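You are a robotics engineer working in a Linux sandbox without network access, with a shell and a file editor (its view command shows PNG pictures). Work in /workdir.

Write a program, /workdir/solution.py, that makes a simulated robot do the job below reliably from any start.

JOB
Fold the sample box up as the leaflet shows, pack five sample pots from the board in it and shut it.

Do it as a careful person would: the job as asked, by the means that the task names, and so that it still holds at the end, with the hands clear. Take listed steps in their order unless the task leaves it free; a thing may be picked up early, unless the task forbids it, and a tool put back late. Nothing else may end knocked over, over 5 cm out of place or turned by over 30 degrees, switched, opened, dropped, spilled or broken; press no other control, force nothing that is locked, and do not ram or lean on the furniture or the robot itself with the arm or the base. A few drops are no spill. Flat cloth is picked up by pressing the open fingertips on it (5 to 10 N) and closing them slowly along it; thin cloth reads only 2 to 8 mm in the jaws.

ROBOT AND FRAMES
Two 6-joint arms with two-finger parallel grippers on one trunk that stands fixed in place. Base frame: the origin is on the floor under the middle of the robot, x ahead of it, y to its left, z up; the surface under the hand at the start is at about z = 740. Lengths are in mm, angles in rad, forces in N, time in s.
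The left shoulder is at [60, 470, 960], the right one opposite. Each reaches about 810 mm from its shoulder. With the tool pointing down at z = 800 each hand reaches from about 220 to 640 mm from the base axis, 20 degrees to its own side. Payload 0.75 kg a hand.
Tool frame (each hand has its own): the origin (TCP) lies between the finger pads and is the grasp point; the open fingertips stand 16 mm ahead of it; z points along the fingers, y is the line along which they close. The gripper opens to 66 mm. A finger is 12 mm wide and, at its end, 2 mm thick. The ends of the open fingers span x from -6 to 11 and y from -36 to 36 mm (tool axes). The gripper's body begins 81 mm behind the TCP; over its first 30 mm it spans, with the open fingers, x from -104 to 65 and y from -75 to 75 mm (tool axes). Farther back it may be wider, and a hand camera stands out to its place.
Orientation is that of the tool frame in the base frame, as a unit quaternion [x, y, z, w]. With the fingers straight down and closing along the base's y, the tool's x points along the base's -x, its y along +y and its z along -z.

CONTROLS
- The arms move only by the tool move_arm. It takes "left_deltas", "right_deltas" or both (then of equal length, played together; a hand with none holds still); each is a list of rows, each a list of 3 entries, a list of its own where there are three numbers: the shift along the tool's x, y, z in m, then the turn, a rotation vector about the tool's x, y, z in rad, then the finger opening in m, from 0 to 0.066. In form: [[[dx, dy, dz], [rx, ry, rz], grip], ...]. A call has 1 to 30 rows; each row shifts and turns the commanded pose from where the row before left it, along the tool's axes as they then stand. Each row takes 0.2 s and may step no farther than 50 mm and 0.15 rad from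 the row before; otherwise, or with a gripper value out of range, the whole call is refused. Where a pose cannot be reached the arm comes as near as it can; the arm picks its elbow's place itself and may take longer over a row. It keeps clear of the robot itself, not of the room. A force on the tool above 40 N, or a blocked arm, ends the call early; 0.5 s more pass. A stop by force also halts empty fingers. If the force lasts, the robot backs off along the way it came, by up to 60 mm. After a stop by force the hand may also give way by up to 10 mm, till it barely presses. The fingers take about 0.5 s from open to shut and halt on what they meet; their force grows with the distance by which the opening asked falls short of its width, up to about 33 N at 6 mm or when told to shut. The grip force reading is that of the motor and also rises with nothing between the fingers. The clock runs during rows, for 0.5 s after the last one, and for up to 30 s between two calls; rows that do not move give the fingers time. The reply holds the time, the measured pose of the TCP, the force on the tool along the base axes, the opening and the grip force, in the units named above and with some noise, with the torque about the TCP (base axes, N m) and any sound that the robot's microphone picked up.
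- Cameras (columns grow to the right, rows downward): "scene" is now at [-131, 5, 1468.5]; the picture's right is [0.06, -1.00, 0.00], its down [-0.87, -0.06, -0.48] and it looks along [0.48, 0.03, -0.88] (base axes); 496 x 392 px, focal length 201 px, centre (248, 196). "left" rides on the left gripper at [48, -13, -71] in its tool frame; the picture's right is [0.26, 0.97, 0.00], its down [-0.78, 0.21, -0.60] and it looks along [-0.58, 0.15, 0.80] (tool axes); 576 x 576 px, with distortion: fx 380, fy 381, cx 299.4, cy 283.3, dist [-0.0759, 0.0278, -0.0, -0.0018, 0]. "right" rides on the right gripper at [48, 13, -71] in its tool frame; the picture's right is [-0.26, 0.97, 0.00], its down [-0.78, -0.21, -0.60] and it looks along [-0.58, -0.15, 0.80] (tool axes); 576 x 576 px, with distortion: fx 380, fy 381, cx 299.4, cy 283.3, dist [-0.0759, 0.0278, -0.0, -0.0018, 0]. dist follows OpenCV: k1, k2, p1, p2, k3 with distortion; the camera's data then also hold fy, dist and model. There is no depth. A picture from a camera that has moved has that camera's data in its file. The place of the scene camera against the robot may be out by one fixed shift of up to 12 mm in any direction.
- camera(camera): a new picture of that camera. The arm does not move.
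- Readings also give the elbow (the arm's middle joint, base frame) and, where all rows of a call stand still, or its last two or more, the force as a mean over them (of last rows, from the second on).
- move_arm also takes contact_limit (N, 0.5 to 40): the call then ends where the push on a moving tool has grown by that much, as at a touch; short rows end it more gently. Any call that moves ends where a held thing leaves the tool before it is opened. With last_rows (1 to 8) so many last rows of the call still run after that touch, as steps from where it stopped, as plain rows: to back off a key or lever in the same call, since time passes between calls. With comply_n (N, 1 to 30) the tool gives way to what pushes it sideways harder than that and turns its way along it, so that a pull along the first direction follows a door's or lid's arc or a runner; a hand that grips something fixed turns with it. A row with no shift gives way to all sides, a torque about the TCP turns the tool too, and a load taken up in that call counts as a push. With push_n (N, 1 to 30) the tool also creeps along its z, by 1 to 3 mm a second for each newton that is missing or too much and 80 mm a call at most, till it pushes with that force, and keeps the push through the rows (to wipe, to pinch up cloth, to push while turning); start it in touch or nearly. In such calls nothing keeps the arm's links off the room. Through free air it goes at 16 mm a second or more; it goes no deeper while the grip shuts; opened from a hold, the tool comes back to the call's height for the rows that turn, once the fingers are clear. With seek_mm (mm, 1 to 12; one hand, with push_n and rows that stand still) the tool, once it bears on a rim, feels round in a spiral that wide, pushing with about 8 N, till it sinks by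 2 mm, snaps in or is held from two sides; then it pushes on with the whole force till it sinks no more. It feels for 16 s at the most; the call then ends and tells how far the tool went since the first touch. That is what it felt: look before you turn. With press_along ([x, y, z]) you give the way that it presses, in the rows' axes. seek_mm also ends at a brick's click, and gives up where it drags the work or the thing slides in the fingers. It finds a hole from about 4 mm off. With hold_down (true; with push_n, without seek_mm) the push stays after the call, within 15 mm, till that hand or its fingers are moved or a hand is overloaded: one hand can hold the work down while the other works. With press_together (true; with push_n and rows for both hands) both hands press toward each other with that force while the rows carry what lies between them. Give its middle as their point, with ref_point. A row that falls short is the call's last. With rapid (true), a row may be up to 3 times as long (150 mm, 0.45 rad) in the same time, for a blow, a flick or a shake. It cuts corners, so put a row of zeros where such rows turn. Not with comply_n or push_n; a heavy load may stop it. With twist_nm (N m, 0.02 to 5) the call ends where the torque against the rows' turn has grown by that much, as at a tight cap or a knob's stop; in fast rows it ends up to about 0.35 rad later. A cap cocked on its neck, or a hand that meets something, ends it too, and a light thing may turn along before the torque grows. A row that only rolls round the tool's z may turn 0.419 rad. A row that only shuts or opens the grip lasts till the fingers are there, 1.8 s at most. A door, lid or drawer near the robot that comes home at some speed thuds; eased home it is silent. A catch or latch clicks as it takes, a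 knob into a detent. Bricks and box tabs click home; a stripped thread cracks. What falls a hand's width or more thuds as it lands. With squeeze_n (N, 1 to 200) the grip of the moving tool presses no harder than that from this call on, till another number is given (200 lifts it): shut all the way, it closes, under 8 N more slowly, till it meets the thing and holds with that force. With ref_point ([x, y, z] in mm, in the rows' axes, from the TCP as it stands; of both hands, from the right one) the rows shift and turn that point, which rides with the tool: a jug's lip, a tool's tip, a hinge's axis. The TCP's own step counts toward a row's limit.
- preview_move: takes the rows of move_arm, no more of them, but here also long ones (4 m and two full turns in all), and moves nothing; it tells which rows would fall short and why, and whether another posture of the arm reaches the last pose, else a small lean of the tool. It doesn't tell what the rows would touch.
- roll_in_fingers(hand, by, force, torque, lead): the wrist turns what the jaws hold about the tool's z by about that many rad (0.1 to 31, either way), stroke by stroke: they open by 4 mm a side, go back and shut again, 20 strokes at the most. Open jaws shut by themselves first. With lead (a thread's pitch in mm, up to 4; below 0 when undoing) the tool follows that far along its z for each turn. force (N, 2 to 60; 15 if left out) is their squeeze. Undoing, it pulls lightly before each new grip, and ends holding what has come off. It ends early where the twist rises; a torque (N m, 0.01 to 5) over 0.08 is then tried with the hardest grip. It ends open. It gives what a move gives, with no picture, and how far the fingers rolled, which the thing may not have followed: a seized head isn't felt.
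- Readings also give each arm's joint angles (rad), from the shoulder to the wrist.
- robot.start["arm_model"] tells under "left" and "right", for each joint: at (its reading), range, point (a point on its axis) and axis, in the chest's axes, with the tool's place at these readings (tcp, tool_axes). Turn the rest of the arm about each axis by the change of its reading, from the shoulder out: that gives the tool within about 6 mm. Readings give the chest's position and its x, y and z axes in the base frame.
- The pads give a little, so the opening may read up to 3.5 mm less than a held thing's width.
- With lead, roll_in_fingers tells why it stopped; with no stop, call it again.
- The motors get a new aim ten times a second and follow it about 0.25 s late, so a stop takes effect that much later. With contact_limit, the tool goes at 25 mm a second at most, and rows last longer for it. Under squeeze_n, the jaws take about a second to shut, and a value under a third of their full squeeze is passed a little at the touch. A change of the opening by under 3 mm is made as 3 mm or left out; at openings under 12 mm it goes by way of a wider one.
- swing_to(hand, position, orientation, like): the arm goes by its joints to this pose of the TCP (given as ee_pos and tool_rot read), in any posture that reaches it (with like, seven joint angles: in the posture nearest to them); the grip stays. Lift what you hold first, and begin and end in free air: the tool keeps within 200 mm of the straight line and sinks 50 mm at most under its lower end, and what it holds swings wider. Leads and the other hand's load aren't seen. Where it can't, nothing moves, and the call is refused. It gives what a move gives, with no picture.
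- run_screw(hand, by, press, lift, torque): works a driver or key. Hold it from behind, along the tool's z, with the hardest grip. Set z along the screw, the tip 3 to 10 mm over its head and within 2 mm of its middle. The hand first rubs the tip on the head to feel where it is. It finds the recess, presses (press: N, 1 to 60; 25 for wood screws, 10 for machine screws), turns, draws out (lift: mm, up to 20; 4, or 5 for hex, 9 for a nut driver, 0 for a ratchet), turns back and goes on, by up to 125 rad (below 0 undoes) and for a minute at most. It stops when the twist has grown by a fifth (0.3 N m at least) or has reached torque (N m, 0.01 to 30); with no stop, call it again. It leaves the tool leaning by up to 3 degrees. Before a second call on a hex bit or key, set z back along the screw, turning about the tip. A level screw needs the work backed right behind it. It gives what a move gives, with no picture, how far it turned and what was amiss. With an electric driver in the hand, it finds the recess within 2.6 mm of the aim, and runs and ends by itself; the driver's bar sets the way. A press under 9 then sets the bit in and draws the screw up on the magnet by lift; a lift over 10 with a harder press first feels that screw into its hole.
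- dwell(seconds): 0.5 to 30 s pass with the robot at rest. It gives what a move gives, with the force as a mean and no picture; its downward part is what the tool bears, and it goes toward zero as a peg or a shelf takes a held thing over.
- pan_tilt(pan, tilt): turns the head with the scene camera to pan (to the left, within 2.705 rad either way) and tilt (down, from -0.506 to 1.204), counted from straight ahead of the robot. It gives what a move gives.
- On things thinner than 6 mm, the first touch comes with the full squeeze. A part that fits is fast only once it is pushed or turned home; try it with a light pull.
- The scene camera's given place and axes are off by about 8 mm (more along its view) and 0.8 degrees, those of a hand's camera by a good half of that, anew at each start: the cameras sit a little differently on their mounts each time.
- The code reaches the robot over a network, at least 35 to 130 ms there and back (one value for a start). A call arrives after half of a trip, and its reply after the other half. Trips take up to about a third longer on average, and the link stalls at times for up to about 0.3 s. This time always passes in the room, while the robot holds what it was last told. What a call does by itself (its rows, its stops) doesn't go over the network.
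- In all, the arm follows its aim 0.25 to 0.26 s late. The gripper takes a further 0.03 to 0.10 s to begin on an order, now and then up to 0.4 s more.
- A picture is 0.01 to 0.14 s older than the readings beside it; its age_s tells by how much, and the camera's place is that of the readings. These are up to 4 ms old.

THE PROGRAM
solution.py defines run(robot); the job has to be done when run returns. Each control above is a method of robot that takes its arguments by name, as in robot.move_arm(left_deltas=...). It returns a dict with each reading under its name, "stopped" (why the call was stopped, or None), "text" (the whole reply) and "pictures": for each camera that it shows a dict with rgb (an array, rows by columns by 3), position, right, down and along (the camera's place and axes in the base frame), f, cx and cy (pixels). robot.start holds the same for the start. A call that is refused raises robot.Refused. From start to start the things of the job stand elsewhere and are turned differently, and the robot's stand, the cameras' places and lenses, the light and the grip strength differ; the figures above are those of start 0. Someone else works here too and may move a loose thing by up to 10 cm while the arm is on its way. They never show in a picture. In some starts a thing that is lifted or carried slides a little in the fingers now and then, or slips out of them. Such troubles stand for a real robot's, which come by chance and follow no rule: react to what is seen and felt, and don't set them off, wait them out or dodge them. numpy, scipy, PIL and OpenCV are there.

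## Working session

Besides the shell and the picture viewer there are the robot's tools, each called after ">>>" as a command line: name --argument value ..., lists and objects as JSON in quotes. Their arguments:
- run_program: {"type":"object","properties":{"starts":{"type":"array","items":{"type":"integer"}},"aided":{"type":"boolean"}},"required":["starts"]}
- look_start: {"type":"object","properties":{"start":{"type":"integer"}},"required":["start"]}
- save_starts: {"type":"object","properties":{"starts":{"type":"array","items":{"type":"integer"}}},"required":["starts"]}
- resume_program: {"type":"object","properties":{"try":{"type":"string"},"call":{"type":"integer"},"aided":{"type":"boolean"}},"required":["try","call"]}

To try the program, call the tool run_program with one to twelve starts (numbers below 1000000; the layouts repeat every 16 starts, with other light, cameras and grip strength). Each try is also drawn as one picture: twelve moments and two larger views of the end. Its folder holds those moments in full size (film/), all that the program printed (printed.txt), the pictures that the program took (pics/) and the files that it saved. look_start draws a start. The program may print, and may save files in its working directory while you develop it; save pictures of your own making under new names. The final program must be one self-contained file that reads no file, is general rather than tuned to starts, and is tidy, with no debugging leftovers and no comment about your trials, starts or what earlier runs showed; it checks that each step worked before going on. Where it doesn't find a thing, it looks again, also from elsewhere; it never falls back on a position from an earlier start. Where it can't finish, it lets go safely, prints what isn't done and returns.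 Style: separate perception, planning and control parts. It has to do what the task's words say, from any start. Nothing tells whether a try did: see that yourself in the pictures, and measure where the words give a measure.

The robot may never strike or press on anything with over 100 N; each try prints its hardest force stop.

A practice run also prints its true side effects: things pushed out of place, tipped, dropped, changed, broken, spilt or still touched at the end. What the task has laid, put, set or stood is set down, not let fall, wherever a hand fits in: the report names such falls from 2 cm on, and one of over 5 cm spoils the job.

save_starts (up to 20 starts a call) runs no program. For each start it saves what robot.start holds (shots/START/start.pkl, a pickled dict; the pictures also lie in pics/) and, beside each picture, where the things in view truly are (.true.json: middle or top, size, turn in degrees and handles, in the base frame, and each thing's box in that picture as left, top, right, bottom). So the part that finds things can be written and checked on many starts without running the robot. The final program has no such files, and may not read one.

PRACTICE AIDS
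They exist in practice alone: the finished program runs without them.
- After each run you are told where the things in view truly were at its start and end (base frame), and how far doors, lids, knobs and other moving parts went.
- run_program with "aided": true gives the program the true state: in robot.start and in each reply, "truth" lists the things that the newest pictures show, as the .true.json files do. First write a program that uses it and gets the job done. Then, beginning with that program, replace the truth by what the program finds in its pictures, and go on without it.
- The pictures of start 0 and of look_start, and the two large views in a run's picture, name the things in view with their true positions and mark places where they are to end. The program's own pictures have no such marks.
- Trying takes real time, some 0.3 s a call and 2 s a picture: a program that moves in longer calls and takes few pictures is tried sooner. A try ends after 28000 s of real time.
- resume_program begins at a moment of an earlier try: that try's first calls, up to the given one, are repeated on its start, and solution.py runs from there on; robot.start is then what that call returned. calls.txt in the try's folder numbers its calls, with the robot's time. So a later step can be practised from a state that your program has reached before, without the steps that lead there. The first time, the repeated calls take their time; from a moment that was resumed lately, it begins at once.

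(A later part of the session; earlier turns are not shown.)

```bash
cd /workdir && sed -n 330,620p src/c_plan.py
```

```text
    gaps, tilts, heights, down = polyline([(FULL_GAP, -30, 45, 0), (35, -30, 45, 0), (35, -3, 44, 4), (36, 2, 30, 5), (36, 2, 9, 3)], 4).T
    closing = np.r_[ramp(36, 10, 2), 10, 10, 10]
    opened = outside(12, [4, 2, 0], 34, 34, 0, 0)
    return {'stand': stand, 'rear': rear, 'roll': outside(heights, tilts, gaps, gaps, 3, down),
            'squeeze': outside(9, np.interp(closing, [10, 26], [-1, 2]), closing, np.minimum(closing, 2 * closing - 26), 3, 3),
            'shear': outside(9, np.r_[ramp(-2, 7, 1.5), 7, 7], 10, 0, 3, 6),
            'regrip': outside(9, [6, 3, 0, -3, -3, -3, -3, -3], [14] * 4 + [10] * 4, [14] * 4 + [0] * 4, 0, 0),
            'leave': opened + opened.onward(70 * Z, 20)}


@functools.cache
def front_ways():
    """Ways to lift the front wall by the ridge that the folded inner wall makes, and to roll it over the ears."""
    ways = []
    for along, flip, lean in itertools.product((0, -15, 15), (1, -1), LEANS[:3]):
        strokes = {**seating(flip, lean, 14), **pumping(RIDGE - 3, (0, 17), flip, lean), **rolling(flip, lean)}
        ways.append(Way(strokes, FRONT, ({}, {'front wall': 35}, ROLLED), tuple(HOLD_SPOTS), abs(along) / 8 + abs(lean) / 3,
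                        PANELS['front wall'].frame @ Frame.flat(0, along, 0)))
    return tuple(ways)


@functools.cache
def wall_ways(name, angle=80.0):
    """Ways to take hold of a side wall that stands at about this angle, and to leave it upright."""
    ways = []
    for along, flip, lean in itertools.product((0, -30, 30), (1, -1), (0, -20, 20)):
        descend = Stroke.of_tip(on_flap(30, angle) + vectors(0, 0, [60, 35, 15, 0]), hand_rot(0, angle - 90, lean, flip), 40)
        upright = swinging(30, angle, 90 if angle == 90 else 97, flip, lean)
        opened = upright[[-1] * 3].opened(34)
        strokes = {'descend': descend, 'hold': descend[[-1] * 4].opened(0),
                   'leave': upright + upright[[-1] * 3] + opened + opened.onward(60 * Z, 20)}
        ways.append(Way(strokes, (name,), cost=abs(along) / 8 + abs(lean) / 3, frame=PANELS[name].frame @ Frame.flat(0, along, 0)))
    return tuple(ways)


def grip_ways(box):
    """Ways to take the box by a wall that stands, or to drag the flat blank with a fingertip."""
    angle = 90.0 if box.angles['front wall'] > 50 else 80.0
    ways = [way for name in SIDES if box.angles[name] > 50 for way in wall_ways(name, angle)]
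    for heading, y in itertools.product(range(0, 360, 45), (30, 60)) if not ways else ():
        descend = Stroke.of_tip(vectors(0, y, CARD + np.array([70, 40, 20, 10])), hand_rot(heading))
        ways.append(Way({'descend': descend, 'hold': descend[-1].shifted(-10 * Z), 'leave': descend[::-1]}))
    return ways


HOLD_SPOTS = {'back wall': grid([-80, 0, 80], [105]), 'lid': grid([-80, 0, 80], [150, 195, 240]),
              'left lid wing': grid([-116], [175, 220]), 'right lid wing': grid([116], [175, 220])}


def plan_hold(hand, world, way, others):
    """The best pose in which a hand can press the box on the table while the other hand takes its way."""
    spots = np.concatenate([HOLD_SPOTS[name] for name in way.held_on])
    spot, lean, roll = grid(np.arange(len(spots)), [0, 15, 30, 42], [0, 45, 90, 135, 180, -135, -90, -45]).T
    points = world.box.frame.out(vectors(*spots[spot.astype(int)].T, CARD))
    poses = Stroke.of_tip(points, leaning(hand, points, lean, roll))
    joints = solve_arm(hand, poses.tcp, poses.rot)
    spare, cost = joint_room(hand, joints), lean / 8 + np.linalg.norm(spots, axis=1)[spot.astype(int)] / 40 + np.abs(joints[:, 5])
    for stage in (*way.stages, None):
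        left = np.flatnonzero(spare >= 0)
        if not len(left):
            return None, -np.inf
        balls = Arm(hand, joints[left]).balls(0.0)
        spare[left] = np.minimum(spare[left], room_between(balls, others) if stage is None else ball_room(balls, world.bent(stage)))
    best = np.argmax(np.where(spare >= 0, np.minimum(spare, AMPLE) - cost, -np.inf))
    return (poses[int(best)], spare[best]) if spare[best] >= 0 else (None, -np.inf)


def rim_room(world, stages):
    """The mm that the box has to spare from the other things while it passes through these stages."""
    rim = np.concatenate([world.box.bent(stage).rim(25) for stage in stages])
    rim = rim[rim[:, 2] > TABLE_Z + 2 * CARD]
    return min(solid.distance(rim).min() for solid in world.fixtures()) - BODY_MARGIN if len(rim) else np.inf


def choose(ways, world, enough=np.inf, hands=HANDS):
    """The best plan that these ways offer where the box now is, or the first with enough room; None if there is none."""
    ranked, box_room = [], rim_room(world, ways[0].stages)
    for way, hand in itertools.product(ways, hands) if box_room >= 0 else ():
        path = way.outline.placed(world.box.frame)
        joints = solve_arm(hand, path.tcp, path.rot)
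        spare = min(joint_room(hand, joints).min(), box_room, AMPLE, *-3 * TABLE.distance(path.tip[path.tip[:, 2] < TABLE_Z + 5]))
        if spare >= 0 and np.abs(np.diff(joints, axis=0)).max() < np.pi:
            ranked.append((spare - way.cost, spare, way, hand, joints))
    best = None
    for merit, spare, way, hand, joints in sorted(ranked, key=lambda entry: -entry[0]):
        if best and (best.merit >= merit or best.merit + best.way.cost >= enough):
            break
        balls, hold = Arm(hand, joints).balls(way.outline.gap), None
        spare = min(spare, *(ball_room(balls, world.bent(stage), way.touching).min() for stage in way.stages))
        if way.held_on and spare >= 0:
            hold, hold_room = plan_hold(OTHER[hand], world, way, balls)
            spare = min(spare, hold_room)
        if spare >= 0 and (not best or spare - way.cost > best.merit):
            best = Plan(way, hand, spare - way.cost, hold)
    return best


# ======================================================================================================================
# Planning: where the box has to stand for a step, and how it gets there
# ======================================================================================================================

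MAP_CORNER, MAP_CELL, MAP_SIZE = np.array([-150.0, -700.0]), 5.0, np.array([250, 350])
YAW_TO_MM, PASSING_ROOM, GOOD_ROOM, HOLDER_REACH = 3.0, 14.0, 8.0, 700.0
REACH_RADII, REACH_YAWS = np.arange(100, 900, 20.0), np.arange(-180, 181, 7.5)


def thinned(points, spacing):
    """One low and one high point, at most, of each square of this size."""
    return points[np.unique(np.c_[np.round(points[:, :2] / spacing), points[:, 2] > 20], axis=0, return_index=True)[1]]


class Floor:
    """Where on the table the box has room in its present shape, and the shortest ways to there."""

    def __init__(self, world, may_turn):
        cells = MAP_CORNER + MAP_CELL * grid(*map(np.arange, MAP_SIZE))
        layers = [np.min([solid.distance(vectors(*cells.T, TABLE_Z + height)) for solid in world.fixtures()], axis=0)
                  for height in (2, 40)]
        self.map = np.reshape(layers, (2, *MAP_SIZE))
        self.rim = thinned(world.box.frame.into(world.box.rim(20)), 14)
        here, self.step = world.box.place, 15.0 if may_turn else 6.0
        axes = [now + self.step * np.arange(min(0, np.ceil((low - now) / self.step)), max(0, (high - now) // self.step) + 1)
                for now, (low, high) in zip(here, [(280, 660), (-150, 600)])]
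        axes.append(here[2] + np.arange(0, 360 if may_turn else 1, self.step / YAW_TO_MM))
        self.places = grid(*axes)
        self.start = int(np.argmin(np.linalg.norm(self.places - here, axis=1)))
        self.room, overhang = self.survey(self.rim, self.places)
        self.lengths, self.before = dijkstra(self.link(list(map(len, axes)), overhang), directed=False, indices=self.start,
                                             return_predecessors=True)

    def work_room(self, box, way, places):
        """For each place, a guess at the room that the raised panels and the hand leave in a step."""
        rim = box.frame.into(np.concatenate([box.bent(stage).rim(25) for stage in way.stages]))
        wrists = way.outline.tcp - 90 * way.outline.rot[..., 2]
        return np.minimum(self.survey(thinned(rim[rim[:, 2] > 20], 20), places)[0] - BODY_MARGIN,
                          self.survey(thinned(wrists, 30), places)[0] - 35)

    def survey(self, rim, places):
        """For each place, the mm between points of the box and the other things, and how far they overhang the table."""
        rooms, overhangs = [], []
        for some in np.array_split(places, len(places) // 4000 + 1):
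            points = rim[:, :2] @ np.swapaxes(turn(2, some[:, 2])[:, :2, :2], 1, 2) + some[:, None, :2]
            cells = np.clip(np.round((points - MAP_CORNER) / MAP_CELL).astype(int), 0, MAP_SIZE - 1)
            rooms.append(self.map[(rim[:, 2] > 20).astype(int), cells[..., 0], cells[..., 1]].min(-1, initial=99))
            overhangs.append((np.abs(points - TABLE.frame.origin[:2]) - TABLE.half[:2]).max((1, 2), initial=0))
        return np.concatenate(rooms), np.concatenate(overhangs)

    def link(self, shape, overhang):
        toll = 1 + np.maximum(PASSING_ROOM - self.room, 0) / 2 + np.maximum(30 - self.room, 0) / 30 + overhang / 100
        free, nodes = self.room >= min(self.room[self.start] - 2, 1), np.arange(len(toll)).reshape(shape)
        pairs = [(nodes[1:], nodes[:-1], 1), (nodes[:, 1:], nodes[:, :-1], 1), (nodes[1:, 1:], nodes[:-1, :-1], 1.4),
                 (nodes[1:, :-1], nodes[:-1, 1:], 1.4), (nodes, np.roll(nodes, 1, axis=2), 1)]
        one, other, length = (np.concatenate([np.broadcast_to(pair[i], pair[0].shape).ravel() for pair in pairs]) for i in range(3))
        kept = free[one] & free[other]
        return coo_matrix(((self.step * length * (toll[one] + toll[other]) / 2)[kept], (one[kept], other[kept])), (len(toll),) * 2)

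    def path_to(self, node):
        """Places from where the box is to one of the places, in as few straight legs as leave it the room."""
        nodes = [node]
        while nodes[0] != self.start:
            nodes.insert(0, self.before[nodes[0]])
        corners, scale = self.places[nodes], np.array([1, 1, YAW_TO_MM])
        corners[:, 2] = np.unwrap(corners[:, 2], period=360)
        path, first = [corners[:1]], 0
        while first < len(nodes) - 1:
            for last in range(len(nodes) - 1, first, -1):
                leg = ramp(corners[first] * scale, corners[last] * scale, 12) / scale
                if self.survey(self.rim, leg)[0].min() >= min(self.room[nodes[first:last + 1]].min(), PASSING_ROOM) - 1:
                    break
            path.append(leg)
            first = last
        return np.concatenate(path)


@functools.cache
def reach_table(ways):
    """The room that an arm has in the best of these ways, by distance and yaw of the box as seen from its shoulder."""
    places = grid(SHOULDER['left'][0] + REACH_RADII, SHOULDER['left'][1:2], REACH_YAWS)
    rots, origins = turn(2, places[:, 2:]), vectors(places[:, :1], places[:, 1:2], TABLE_Z)
    best = np.full(len(places), -40.0)
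    for way in sorted(ways, key=lambda way: way.cost):
        marks, chosen = np.c_[way.outline.tcp, 200 * way.outline.rot.reshape(-1, 9)], [0]
        for _ in range(6):
            chosen.append(np.argmax(cdist(marks, marks[chosen]).min(-1)))
        poses, open_ = way.outline[sorted(chosen)], best < AMPLE - way.cost
        joints = solve_arm('left', rotate(rots[open_], poses.tcp) + origins[open_], rots[open_] @ poses.rot)
        spare = np.where(np.ptp(joints[..., 3:], axis=1).max(-1) < 3.6, joint_room('left', joints).min(-1), -40)
        best[open_] = np.maximum(best[open_], np.minimum(spare, 2 * AMPLE) - way.cost)
    return best.reshape(len(REACH_RADII), -1)


def reach_at(ways, places):
    """A quick guess at the merit of the best plan for each of many places of the box."""
    best = np.full(len(places), -np.inf)
    for hand in HANDS:
        x, y = (places[:, :2] - SHOULDER[hand][:2]).T
        at = [(np.hypot(x, y) - REACH_RADII[0]) / np.diff(REACH_RADII)[0],
              (wrap(places[:, 2] - np.degrees(np.arctan2(y, x))) - REACH_YAWS[0]) / np.diff(REACH_YAWS)[0]]
        merit = map_coordinates(reach_table(ways), at, order=1, mode='nearest')
        if ways[0].held_on:
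            spots = np.concatenate([HOLD_SPOTS[name] for name in ways[0].held_on])
            spots = spots @ np.swapaxes(turn(2, places[:, 2])[:, :2, :2], 1, 2) + places[:, None, :2]
            merit = np.minimum(merit, HOLDER_REACH - np.linalg.norm(spots - SHOULDER[OTHER[hand]][:2], axis=-1).min(-1))
        best = np.maximum(best, merit)
    return best


def plan_station(world, agenda, tries=60):
    """A path to the place from which most of the coming steps can be done. The agenda lists groups of steps in order."""
    def worth(merits):
        total, onward, merits = 0.0, True, iter(merits)
        for group in agenda:
            group = np.array([next(merits) for _ in group])
            total = total + onward * (np.clip(group / GOOD_ROOM, 0, 1) * (1 + np.clip(group, 0, AMPLE) / 100)).sum(0)
            onward = onward & (group >= GOOD_ROOM).all(0)
        return total

    floor, steps = Floor(world, bool(world.box.raised_solids())), sum(agenda, [])
    nodes = np.flatnonzero(np.isfinite(floor.lengths))
    places, tolls = floor.places[nodes], floor.lengths[nodes] / 1500 + np.maximum(1 - floor.room[nodes] / PASSING_ROOM, 0)
    guesses, stages = [], itertools.accumulate((step.result for step in steps), Box.bent, initial=world.box)
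    for step, box in zip(steps, stages):
        guesses.append(np.minimum(reach_at(step.ways, places), floor.work_room(box, step.ways[0], places)))
    guesses = np.array(guesses)
    hopes, best, best_worth = np.where(worth(guesses) > 0, worth(guesses) - tolls, -np.inf), None, -np.inf
    for attempt in range(tries):
        at = np.argmax(hopes)
        if hopes[at] <= best_worth + attempt / tries:
            break
        merits, there = np.full(len(steps), -1.0), world.at(places[at])
        for number, step in enumerate(steps):
            hoped = np.r_[merits[:number], guesses[number:, at]]
            if worth(hoped) > worth(np.r_[merits[:number], -1, hoped[number + 1:]]):
                plan = choose(step.ways, there, AMPLE - 5)
                merits[number] = max(plan.merit, 0.5) if plan else -1
            there = there.bent(step.result)
        if worth(merits) > 0 and worth(merits) - tolls[at] > best_worth:
            best, best_worth = nodes[at], worth(merits) - tolls[at]
        apart = np.hypot(np.linalg.norm(places[:, :2] - places[at, :2], axis=1), YAW_TO_MM * wrap(places[:, 2] - places[at, 2]))
        hopes -= (hopes[at] - worth(merits) + tolls[at]) * np.exp(-(apart / 70) ** 2)
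        hopes[apart < 25] = -np.inf
    return None if best is None else floor.path_to(best)


def plan_slide(world, path):
    """The hold with which the box can be moved farthest along a path, and the part of the path that it allows."""
    best = (1, np.inf, None)
    for way, hand in itertools.product(grip_ways(world.box), HANDS):
        held = way.strokes['hold'][-1].placed(way.frame)
        rots = turn(2, path[:, 2])
        joints = solve_arm(hand, rotate(rots, held.tcp) + vectors(*path[:, :2].T, TABLE_Z), rots @ held.rot)
        spare = np.where(np.abs(np.diff(joints, axis=0, prepend=joints[:1])).max(-1) < 0.6, joint_room(hand, joints), -1)
        if spare[:2].min() >= 0:
            spare = np.minimum(spare, ball_room(Arm(hand, joints).balls(34.0), world.at((5000, 0, 0))))
        count = int(np.argmax(np.r_[spare, -1] < 0))
        merit = min(*spare[:count], AMPLE, AMPLE) - way.cost
        if (count, merit) > best[:2] and all(choose([way], world.at(path[i]), hands=[hand]) for i in (0, count - 1)):
            best = (count, merit, Plan(way, hand, merit))
    return best[2], path[:best[0]]


@dataclass
class Step:
    """A step of the folding: its name and kind, its panel, and the angles at which it leaves the panels."""
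    name: str
    kind: str
    panel: str
    result: dict

    @property
    def ways(self):
        return {'flap': flap_ways, 'ear': ear_ways, 'wall': wall_ways, 'hem': lambda panel: hem_ways(), 'front': lambda panel: front_ways()}[self.kind](self.panel)


def flap_step(name, angle):
    return Step(name, 'flap', name, {name: angle})


FOLDING = [[flap_step(name, 86.0) for name in SIDES],
           [Step(name, 'ear', name, {name: 85.0, PANELS[name].parent: 77.0}) for name in PANELS if 'ear' in name],
           [Step('wall top', 'hem', 'wall top', {'wall top': 62.0, 'inner wall': 30.0})],
           [Step(f'{name} upright', 'wall', name, {name: 85.0}) for name in SIDES],
           [Step('front wall', 'front', 'front wall', ROLLED)],
           [flap_step('left lid wing', 98.0), flap_step('right lid wing', 98.0), flap_step('lid flap', 66.0)]]
```

```bash
cd /workdir && cat src/e_job.py && cat dev/h.py dev/x3.py dev/x4.py
```

```text
# ======================================================================================================================
# The job
# ======================================================================================================================

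SETTING_TIME, WELL_SEEN = 6.0, 0.6


class Bench:
    """Keeps the picture of the world up to date, and moves the hands about in it."""

    def __init__(self, robot):
        self.rig, self.world = Rig(robot), None

    def travel(self, hand, joints, grip):
        rig = self.rig
        rig.regain_step(hand)
        route = plan_travel(hand, rig.joints(hand), joints, max(grip, rig.gap(hand)), self.world, rig.balls(OTHER[hand]))
        if not rig.follow_joints(hand, route, grip):
            raise Trouble(f'the {hand} arm was stopped on its way: {rig.reading["stopped"]}')

    def park(self, hand):
        if np.abs(self.rig.joints(hand) - park_joints(hand))[:3].max() > 0.1:
            self.travel(hand, park_joints(hand), self.rig.servo[hand].grip)

    def reach(self, hand, stroke):
        """Travels to where a stroke begins."""
        self.travel(hand, solve_arm(hand, stroke.tcp[0] - self.rig.calibration[hand].shift, stroke.rot[0]), stroke.grip[0])

    def view(self, hand, points, distance, taken=()):
        rig = self.rig
        joints = plan_view(hand, rig.calibration[hand].seat, points, distance, self.world, rig.balls(OTHER[hand]),
                           rig.joints(hand), taken)
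        if joints is None:
            raise Trouble(f'the {hand} camera cannot be brought over the place')
        self.travel(hand, joints, FULL_GAP)
        return rig.picture(hand)

    def survey(self):
        rig = self.rig
        for hand in HANDS:
            rig.regain_step(hand)
            rig.follow_joints(hand, park_joints(hand)[None], FULL_GAP)
        scene = rig.picture('scene')
        blank = find_blank(scene)
        self.world = self.surroundings(scene, blank.box)
        views = [scene]
        for hand in HANDS:
            taken = []
            for distance in (330, 260, 260, 300):
                view = self.view(hand, blank.box.rim(50), distance, taken)
                if not taken:
                    find_mount(view)
                align(view, blank, 7)
                sighting = Sighting(view, blank, self.world.fixtures())
                adjust([sighting], [(view.nudge, 0, (25, 25, 25, 4, 4, 4))], (12, 8, 5, 3))
                taken.append(view)
                if sighting.agreement().mean() > 0.6:
                    views.append(view)
                    calibrate(views, blank)
            self.park(hand)
        self.world = self.surroundings(scene, blank.box)

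    def surroundings(self, scene, box):
        pots = find_pots(scene, (420, 0), (230, 480), 2 * BOARD_HALF[2], 0.5)
        return World(box, find_board(scene, pots), find_leaflet(scene), pots)

    def look(self):
        """Finds the box anew, in the shape that it is held to have."""
        hand, taken = min(HANDS, key=lambda hand: np.linalg.norm(SHOULDER[hand] - self.world.box.frame.origin)), []
        self.park(OTHER[hand])
        for attempt in range(4):
            if attempt % 2:
                self.park(hand)
                self.world.box, _ = self.sight(self.rig.picture('scene'), 250, 180)
            taken.append(self.view(hand, self.world.box.rim(50), 350, taken))
            box, share = self.sight(taken[-1], 54, 24)
            if share > WELL_SEEN:
                self.world.box = box
                return
        raise Trouble('the box is not to be seen as it should be')

    def sight(self, view, reach=0, sweep=0):
        screens = self.world.fixtures()[1:]
        return find_box(view, self.world.box, screens, reach, sweep) if reach else fit_box([view], self.world.box, screens)


class Job(Bench):
    def placed(self, plan):
        frame = self.world.box.frame @ plan.way.frame
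        return {name: stroke.placed(frame) for name, stroke in plan.way.strokes.items()}

    def begin(self, plan):
        """Brings the hands to their work, and gives the strokes for where the box is then seen to be."""
        rig, other = self.rig, OTHER[plan.hand]
        self.park(other)
        self.reach(plan.hand, self.placed(plan)['descend'])
        self.world.box, share = self.sight(rig.picture(plan.hand))
        if plan.hold:
            self.reach(other, plan.hold.shifted(70 * Z))
            rig.move(other, plan.hold.shifted(70 * Z).onward(-58 * Z, 20))
            rig.press(other, plan.hold, 20)
        return self.placed(plan)

    def let_go(self, plan):
        if plan.hold:
            self.rig.move(OTHER[plan.hand], plan.hold + plan.hold.onward(70 * Z, 15))
            self.park(OTHER[plan.hand])

    def prise(self, plan, strokes):
        """Lifts a flap off the table; gives the turn by which the hand was found to be out of level."""
        rig, hand = self.rig, plan.hand
        axis = (self.world.box.frame @ plan.way.frame).rot[:, 1]
        seat = strokes['seat']
        rig.move(hand, strokes['descend'])
        rig.press(hand, seat[0], 14)
        for row in range(1, len(seat)):
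            rig.move(hand, seat[row])
            if rig.torque(hand) @ axis < 0:
                break
        bias = from_rotvec(np.radians(SEAT_TILTS[row] - 0.6 - LEVEL_TILT) * axis)
        self.note('seat', SEAT_TILTS[row])
        lifts, needed = 0, sum(name.startswith('pinch') for name in strokes)
        for _ in range(needed + 3):
            rock = strokes[f'rock {lifts}'].turned(bias)
            rig.move(hand, strokes[f'pinch {lifts}'].turned(bias), squeeze_n=11)
            pinched = rig.gap(hand)
            if lifts > 2 and pinched < strokes[f'pinch {lifts}'].grip[-1] + 4:
                self.note('slides', pinched)
                return bias
            rig.move(hand, rock)
            rig.wait(1.5)
            held = rig.gap(hand) > rock.grip[-1] + 2.5
            self.note('rock', pinched, rig.gap(hand), rock.grip[-1])
            rig.move(hand, strokes[f'ease {lifts}'].turned(bias))
            lifts += held or lifts > 0
            if lifts == needed:
                return bias
        raise Trouble('the edge keeps slipping off the finger')

    def fold_flap(self, plan, step):
        rig, hand = self.rig, plan.hand
        strokes = self.begin(plan)
        bias = self.prise(plan, strokes)
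        rig.move(hand, strokes['fork'].turned(bias))
        rig.move(hand, strokes['shut'].turned(bias), squeeze_n=25)
        self.note('shut', rig.gap(hand))
        rig.move(hand, strokes['fold'].turned(bias))
        rig.wait(SETTING_TIME)
        self.note('swung')
        rig.move(hand, strokes['return'].turned(bias))
        if 'crease' in strokes:
            rig.move(hand, strokes['part'].turned(bias))
            rig.press(hand, strokes['anchor'].turned(bias), 18)
            rig.move(hand, strokes['crease'].turned(bias), squeeze_n=25)
            rig.wait(SETTING_TIME)
            self.note('peak')
        rig.move(hand, strokes['leave'].turned(bias))
        self.world = self.world.bent(step.result)
        self.look()

    def fold_hem(self, plan, step):
        rig, hand = self.rig, plan.hand
        strokes = self.begin(plan)
        bias = self.prise(plan, strokes)
        rig.move(hand, strokes['close'].turned(bias), squeeze_n=13)
        self.note('closed', rig.gap(hand))
        rig.move(hand, strokes['first hem'].turned(bias), squeeze_n=20)
        rig.wait(2)
        self.note('hem', rig.gap(hand))
        rig.move(hand, strokes['first ease'].turned(bias))
        for _ in range(2):
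            rig.move(hand, strokes['shut'].turned(bias), squeeze_n=30)
            rig.move(hand, strokes['hem'].turned(bias))
            rig.wait(3)
            self.note('hem', rig.gap(hand))
            rig.move(hand, strokes['ease'].turned(bias))
        rig.move(hand, strokes['leave'].turned(bias))
        self.world = self.world.bent(step.result)
        self.look()

    def fold_ear(self, plan, step):
        rig, hand = self.rig, plan.hand
        strokes = self.begin(plan)
        rig.move(hand, strokes['descend'])
        for sweep, seconds in enumerate((2, 3, SETTING_TIME)):
            rig.press(hand, strokes[f'anchor {sweep}'], 16)
            rig.move(hand, strokes[f'sweep {sweep}'], squeeze_n=20)
            rig.wait(seconds)
            self.note('swept', rig.gap(hand))
            rig.move(hand, strokes[f'return {sweep}'])
            self.note('back')
        self.let_go(plan)
        self.world = self.world.bent(step.result)
        self.look()

    def fold_wall(self, plan, step):
        rig, hand = self.rig, plan.hand
        strokes = self.begin(plan)
        rig.move(hand, strokes['descend'] + strokes['hold'], squeeze_n=25)
        self.note('held', rig.gap(hand))
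        rig.move(hand, strokes['leave'])
        self.world = self.world.bent(step.result)
        self.look()

    def fold_front(self, plan, step):
        rig, hand = self.rig, plan.hand
        strokes = self.begin(plan)
        bias = self.prise(plan, strokes)
        rig.move(hand, strokes['stand'].turned(bias))
        rig.wait(SETTING_TIME)
        self.note('stood')
        rig.move(hand, strokes['rear'].turned(bias))
        rig.move(hand, strokes['roll'].turned(bias), squeeze_n=200)
        self.note('rolled')
        rig.move(hand, strokes['squeeze'].turned(bias))
        self.note('squeezed', rig.gap(hand))
        for _ in range(4):
            rig.move(hand, strokes['shear'].turned(bias))
            self.note('sheared', rig.gap(hand))
            rig.move(hand, strokes['regrip'].turned(bias))
        rig.move(hand, strokes['leave'].turned(bias))
        self.let_go(plan)
        self.world = self.world.bent(step.result)
        self.look()

    def slide(self, plan, places):
        """Takes hold of the box and moves it through these places."""
        rig, hand = self.rig, plan.hand
        strokes = self.begin(plan)
        home = self.world.box.frame.inverse()
        rig.move(hand, strokes['descend'])
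        if plan.way.touching:
            rig.move(hand, strokes['hold'], squeeze_n=25)
            held = strokes['hold'][-1].shifted(2 * Z)
        else:
            rig.press(hand, strokes['hold'], 12)
            held = strokes['hold']
        self.note('held', rig.gap(hand))
        path = [held.placed(on_table(place) @ home) for place in places[1:]]
        path = sum(path[1:], path[0])
        if not plan.way.touching:
            path = path.pushing(6 * unit(np.diff(path.tip, axis=0, prepend=held.tip)) - 12 * Z)
        rig.move(hand, path)
        self.world = self.world.at(places[-1])
        rig.move(hand, self.placed(plan)['leave'])
        self.look()

    def move_box(self, agenda):
        path = plan_station(self.world, agenda)
        if path is None:
            raise Trouble('there is no place on the table where the next step can be done')
        self.note('station', path[-1])
        while len(path) > 1:
            plan, part = plan_slide(self.world, path)
            if not plan:
                raise Trouble('the box cannot be moved on')
            self.slide(plan, part)
            path = path[len(part) - 1:]

    def next_step(self, agenda, moved=False):
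        for least in (GOOD_ROOM, -np.inf)[moved:]:
            plans = [(choose(step.ways, self.world, AMPLE - 5), step) for step in agenda[0]]
            plans = [(plan, step) for plan, step in plans if plan and plan.merit >= least]
            if plans:
                return max(plans, key=lambda entry: entry[0].merit)
            self.move_box(agenda)
        raise Trouble('no way')


# ---- development harness ----
import pickle,glob,io,time,os,traceback
np.set_printoptions(precision=1,suppress=True,linewidth=220)
G=globals()
import builtins,sys
OUT=[]
def print(*a,**k):
    OUT.append(' '.join(map(str,a)))
    if LOUD: builtins.print(*a,**k)
LOUD=False
def fail():
    t=traceback.format_exc(limit=-3);OUT.append(t);builtins.print(' | '.join(l.strip() for l in t.split('\n') if l.strip().startswith(('File','<','T','V','I','K','A','N')))[-400:])
class Pk(pickle.Pickler):
    def persistent_id(s,o):
        if isinstance(o,type) and G.get(o.__name__) is o and o.__module__==Trouble.__module__: return o.__name__
        if isinstance(o,Spy): return 'ROBOT'
class Up(pickle.Unpickler):
    robot=None
    def persistent_load(s,n): return s.robot if n=='ROBOT' else G[n]
def dumps(o): f=io.BytesIO();Pk(f).dump(o);return f.getvalue()
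def loads(b,robot=None): u=Up(io.BytesIO(b));u.robot=robot;return u.load()
def ab(k): return ''.join(w[0] for w in k.split()).upper() if k!='lid' else 'LID'
class Spy:
    def __init__(s,robot):
        s.r,s.Refused,s.start,s.truth,s.n=robot,robot.Refused,robot.start,{},0;s.log=[];s.take(robot.start)
    def take(s,r):
        pots=[t for t in r.get('truth') or [] if t['name']=='sample pot' and 'centre' in t]
        if pots: s.truth['pots']=pots
        for t in r.get('truth') or []: s.truth[t['name'].replace('sample box ','')]=t
        s.time=r.get('time',getattr(s,'time',0));s.last=r
    def __getattr__(s,k):
        f=getattr(s.r,k)
        def g(**kw):
            r=f(**kw);s.n+=1;s.take(r)
            s.log.append(f"{s.n} {k} "+' '.join(f"{h[0]} {np.round(r[h+'_ee_pos'],1)} F{np.round(r[h+'_ft_force'])} g{r[h+'_finger_gap']}" for h in HANDS if h+'_deltas' in kw)+f" {len(kw.get('left_deltas',kw.get('right_deltas',[])))}")
            if r.get('stopped') and 'left the tool' not in r['stopped']: print('\n'.join('      '+l for l in s.log[-3:]))
            if r.get('stopped'): print('   STOP',s.n,k,r['stopped'][:90])
            snd=[l for l in r.get('text','').split('\n') if re.search('click|sound|hear|thud|crack|microph',l)]
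            if snd: print('   SOUND',s.n,snd,[k for k in r if re.search('sound|hear|mic',k)])
            if 'short' in r.get('text',''): print('   SHORT',s.n,[l for l in r['text'].split('\n') if 'short' in l][0][:160])
            return r
        return g
    def box(s):
        t=s.truth['sample box'];return Box(*t['centre'][:2],t['yaw'],{n:s.truth.get(n,{}).get('now',0.) for n in list(PANELS)[1:]})
LAST={}
def show(b):
    ch={k:a for k,a in b.angles.items() if abs(a-LAST.get(k,0))>1.5};LAST.update(ch)
    return f"{b.x:.0f},{b.y:.0f},{b.yaw:.0f} "+' '.join(f'{ab(k)}:{a:.0f}' for k,a in ch.items())
class Dev(Job):
    cheat=False;quiet=False;film=()
    def __init__(s,robot,prev=None):
        s.spy=Spy(robot);s.marks={};s.looks=[];s.stage=None;s.extra={}
        if not robot.start.get('time',1)>0: Job.__init__(s,s.spy)
        else:
            for f in sorted(glob.glob('/workdir/runs/*/marks.pkl'))[::-1]:
                s.marks=pickle.load(open(f,'rb'))
                if any(abs(v[0]-robot.start['time'])<.35 for v in s.marks.values()): print(f);break
            else: raise Trouble('no mark')
            s.stage=min(s.marks,key=lambda k:abs(s.marks[k][0]-robot.start['time']));t,s.spy.n,b=s.marks[s.stage]
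            print('resume',s.stage,t,robot.start['time']);st,T=loads(b,s.spy);s.__dict__.update(st);s.spy.truth={**T,**s.spy.truth}
            s.marks={k:v for k,v in s.marks.items() if v[0]<=t}
    def state(s): return {k:v for k,v in s.__dict__.items() if k not in('spy','marks','looks','stage')}
    def mark(s,name):
        r=s.rig.reading;s.rig.reading={k:v for k,v in r.items() if k!='pictures'}
        s.marks[name]=(s.spy.time,s.spy.n,dumps((s.state(),s.spy.truth)));s.rig.reading=r
        print(f'== {name} call {s.spy.n} t {s.spy.time:.0f}',show(s.spy.box()) if 'sample box' in s.spy.truth else '')
    def do(s,name,f,*a):
        if name in s.marks: return
        f(*a);s.mark(name)
    def note(s,tag,*v):
        if not s.quiet: print('  ',tag,*[x if isinstance(x,str) else np.round(x,1) for x in v],'|',show(s.spy.box()) if 'sample box' in s.spy.truth else '')
    def tip(s,tag,hand,side=0):
        F=s.spy.box().frame;p=s.rig.pose(hand,side);s.note(f'{tag} {hand[0]}',F.into(p.tip[0]),s.rig.force(hand)@F.rot,s.rig.gap(hand))
    def trace(s,tag,hand,stroke,parts=1,**kw):
        for rows in np.array_split(np.arange(len(stroke)),parts):
            part=stroke[rows];s.rig.move(hand,part,**kw);F=s.world.box.frame
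            s.note(tag,F.into(part.tip[-1]).round(),'err',(s.rig.locate(hand,part)-part.tip[-1])@F.rot,'F',(s.rig.force(hand)@F.rot).round(),s.rig.gap(hand))
            if s.film: s.spy.camera(camera=hand);print('      ',' '.join(f'{ab(k)} {s.spy.box().frame.into(s.spy.truth[k]["centre"]).round()}' for k in s.film))
    def sight(s,view,reach=0,sweep=0):
        aided='sample box' in s.spy.truth
        s.looks.append(dumps(dict(n=s.spy.n,world=s.world,reach=reach,truth=s.spy.box() if aided else None,views=[packview(view)])))
        if aided and s.cheat: s.world.box=s.world.box.bent(s.spy.box().angles)
        b,share=Job.sight(s,view,reach,sweep)
        if aided:
            t=s.spy.box();d=b.place-t.place;d[2]=wrap(d[2])
            if not s.quiet: print('   fit',s.spy.n,view.camera[0],reach,f'{share:.2f}',d,' '.join(f'{ab(k)}:{a-t.angles[k]:+.0f}' for k,a in b.angles.items() if abs(a-t.angles[k])>3))
            if s.cheat: b=b.bent(t.angles)
        return b,share
    def folding(s,groups):
        while True:
            agenda=[g for g in ([st for st in g if st.name not in s.marks] for g in FOLDING) if g]
            if not agenda or not any(st in g for g in FOLDING[:groups] for st in agenda[0]): return
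            n=s.spy.n;plan,step=s.next_step(agenda,any(f'before {st.name}' in s.marks for st in agenda[0]))
            if s.spy.n>n: s.mark(f'before {step.name}')
            print('  plan',step.name,plan.hand,round(plan.merit),plan.way.cost)
            s.do(step.name,getattr(s,'fold_'+step.kind),plan,step)
    def save(s):
        open('out.txt','w').write('\n'.join(OUT)+'\n');open('log.txt','w').write('\n'.join(s.spy.log));pickle.dump(s.marks,open('marks.pkl','wb'));pickle.dump(s.looks,open('looks.pkl','wb'))
def packview(v):
    d=dict(v.__dict__);d['tones']=cv2.imencode('.jpg',np.clip(np.exp(v.tones)-10,0,255).round().astype(np.uint8),[1,97,cv2.IMWRITE_JPEG_SAMPLING_FACTOR,cv2.IMWRITE_JPEG_SAMPLING_FACTOR_444])[1];d['blind']=np.packbits(v.blind);return d
def unpackview(d):
    v=View.__new__(View);v.__dict__.update(d);v.tones=np.log(cv2.imdecode(d['tones'],1).astype(np.float32)+10);v.blind=np.unpackbits(d['blind'])[:v.tones[...,0].size].reshape(v.tones.shape[:2])>0;return v
def run(robot):
    j=Dev(robot);j.cheat=True;rig=j.rig
    try:
        j.do('survey',j.survey);j.folding(6)
    except Exception: fail()
    finally: j.save()
def run(robot):
    j=Dev(robot);j.cheat=True;rig=j.rig;e=j.extra
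    def first():
        plan=choose(front_ways(),j.world,AMPLE-5);strokes=j.begin(plan);bias=j.prise(plan,strokes)
        rig.move(plan.hand,strokes['stand'].turned(bias));rig.wait(6);rig.move(plan.hand,strokes['rear'].turned(bias))
        e.update(plan=plan,bias=bias,strokes=strokes)
    try:
        j.do('rear',first)
        plan,bias,strokes=e['plan'],e['bias'],e['strokes'];hand=plan.hand
        F=j.world.box.frame@plan.way.frame;r=plan.way.strokes['squeeze'].rot[0];flip=int(np.sign(r[0,1]))
        def at(z,gap,grip,f=0,tilt=2,fx=0): return Stroke.of_tip(vectors(-CARD/2,0,z),hand_rot(0,tilt,0,flip),gap,-flip,grip,vectors(fx,0,np.negative(f))).placed(F).turned(bias)
        def an(): print('      ',[j.spy.truth[k]['now'] for k in ('front wall','wall top','inner wall')],[l for l in j.spy.last['text'].split('\n') if l.split(':')[0] not in j.spy.last and 'truth' not in l][:4])
        for k in range(3):
            if k:
                j.trace('open',hand,at([9]*4,14,14,0,[6,3,0,-3],0));an()
                j.trace('shut',hand,at([9]*4,10,0,0,-3,0));an()
            j.trace('tilt',hand,at(9,10,0,6,ramp(-3 if k else -1,7,1.5),3));an()
        rig.move(hand,strokes['leave'].turned(bias).shifted(-4*Z));j.note('left');an()
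        j.let_go(plan)
        top=Stroke.of_tip(vectors(4,0,53),hand_rot(90,0,0,flip),50).placed(F).turned(bias)
        j.world=j.world.bent(ROLLED)
        j.reach(hand,top.shifted(40*Z));rig.move(hand,top.shifted(10*Z))
        rig.press(hand,top,14);an()
        for f in (20,26,0):
            j.trace(f'top {f}',hand,top[[0]*8].pushing(-f*Z));an()
        rig.move(hand,top.onward(60*Z,20));an()
        j.look();j.mark('front wall')
    except Exception: fail()
    finally: j.save()
```

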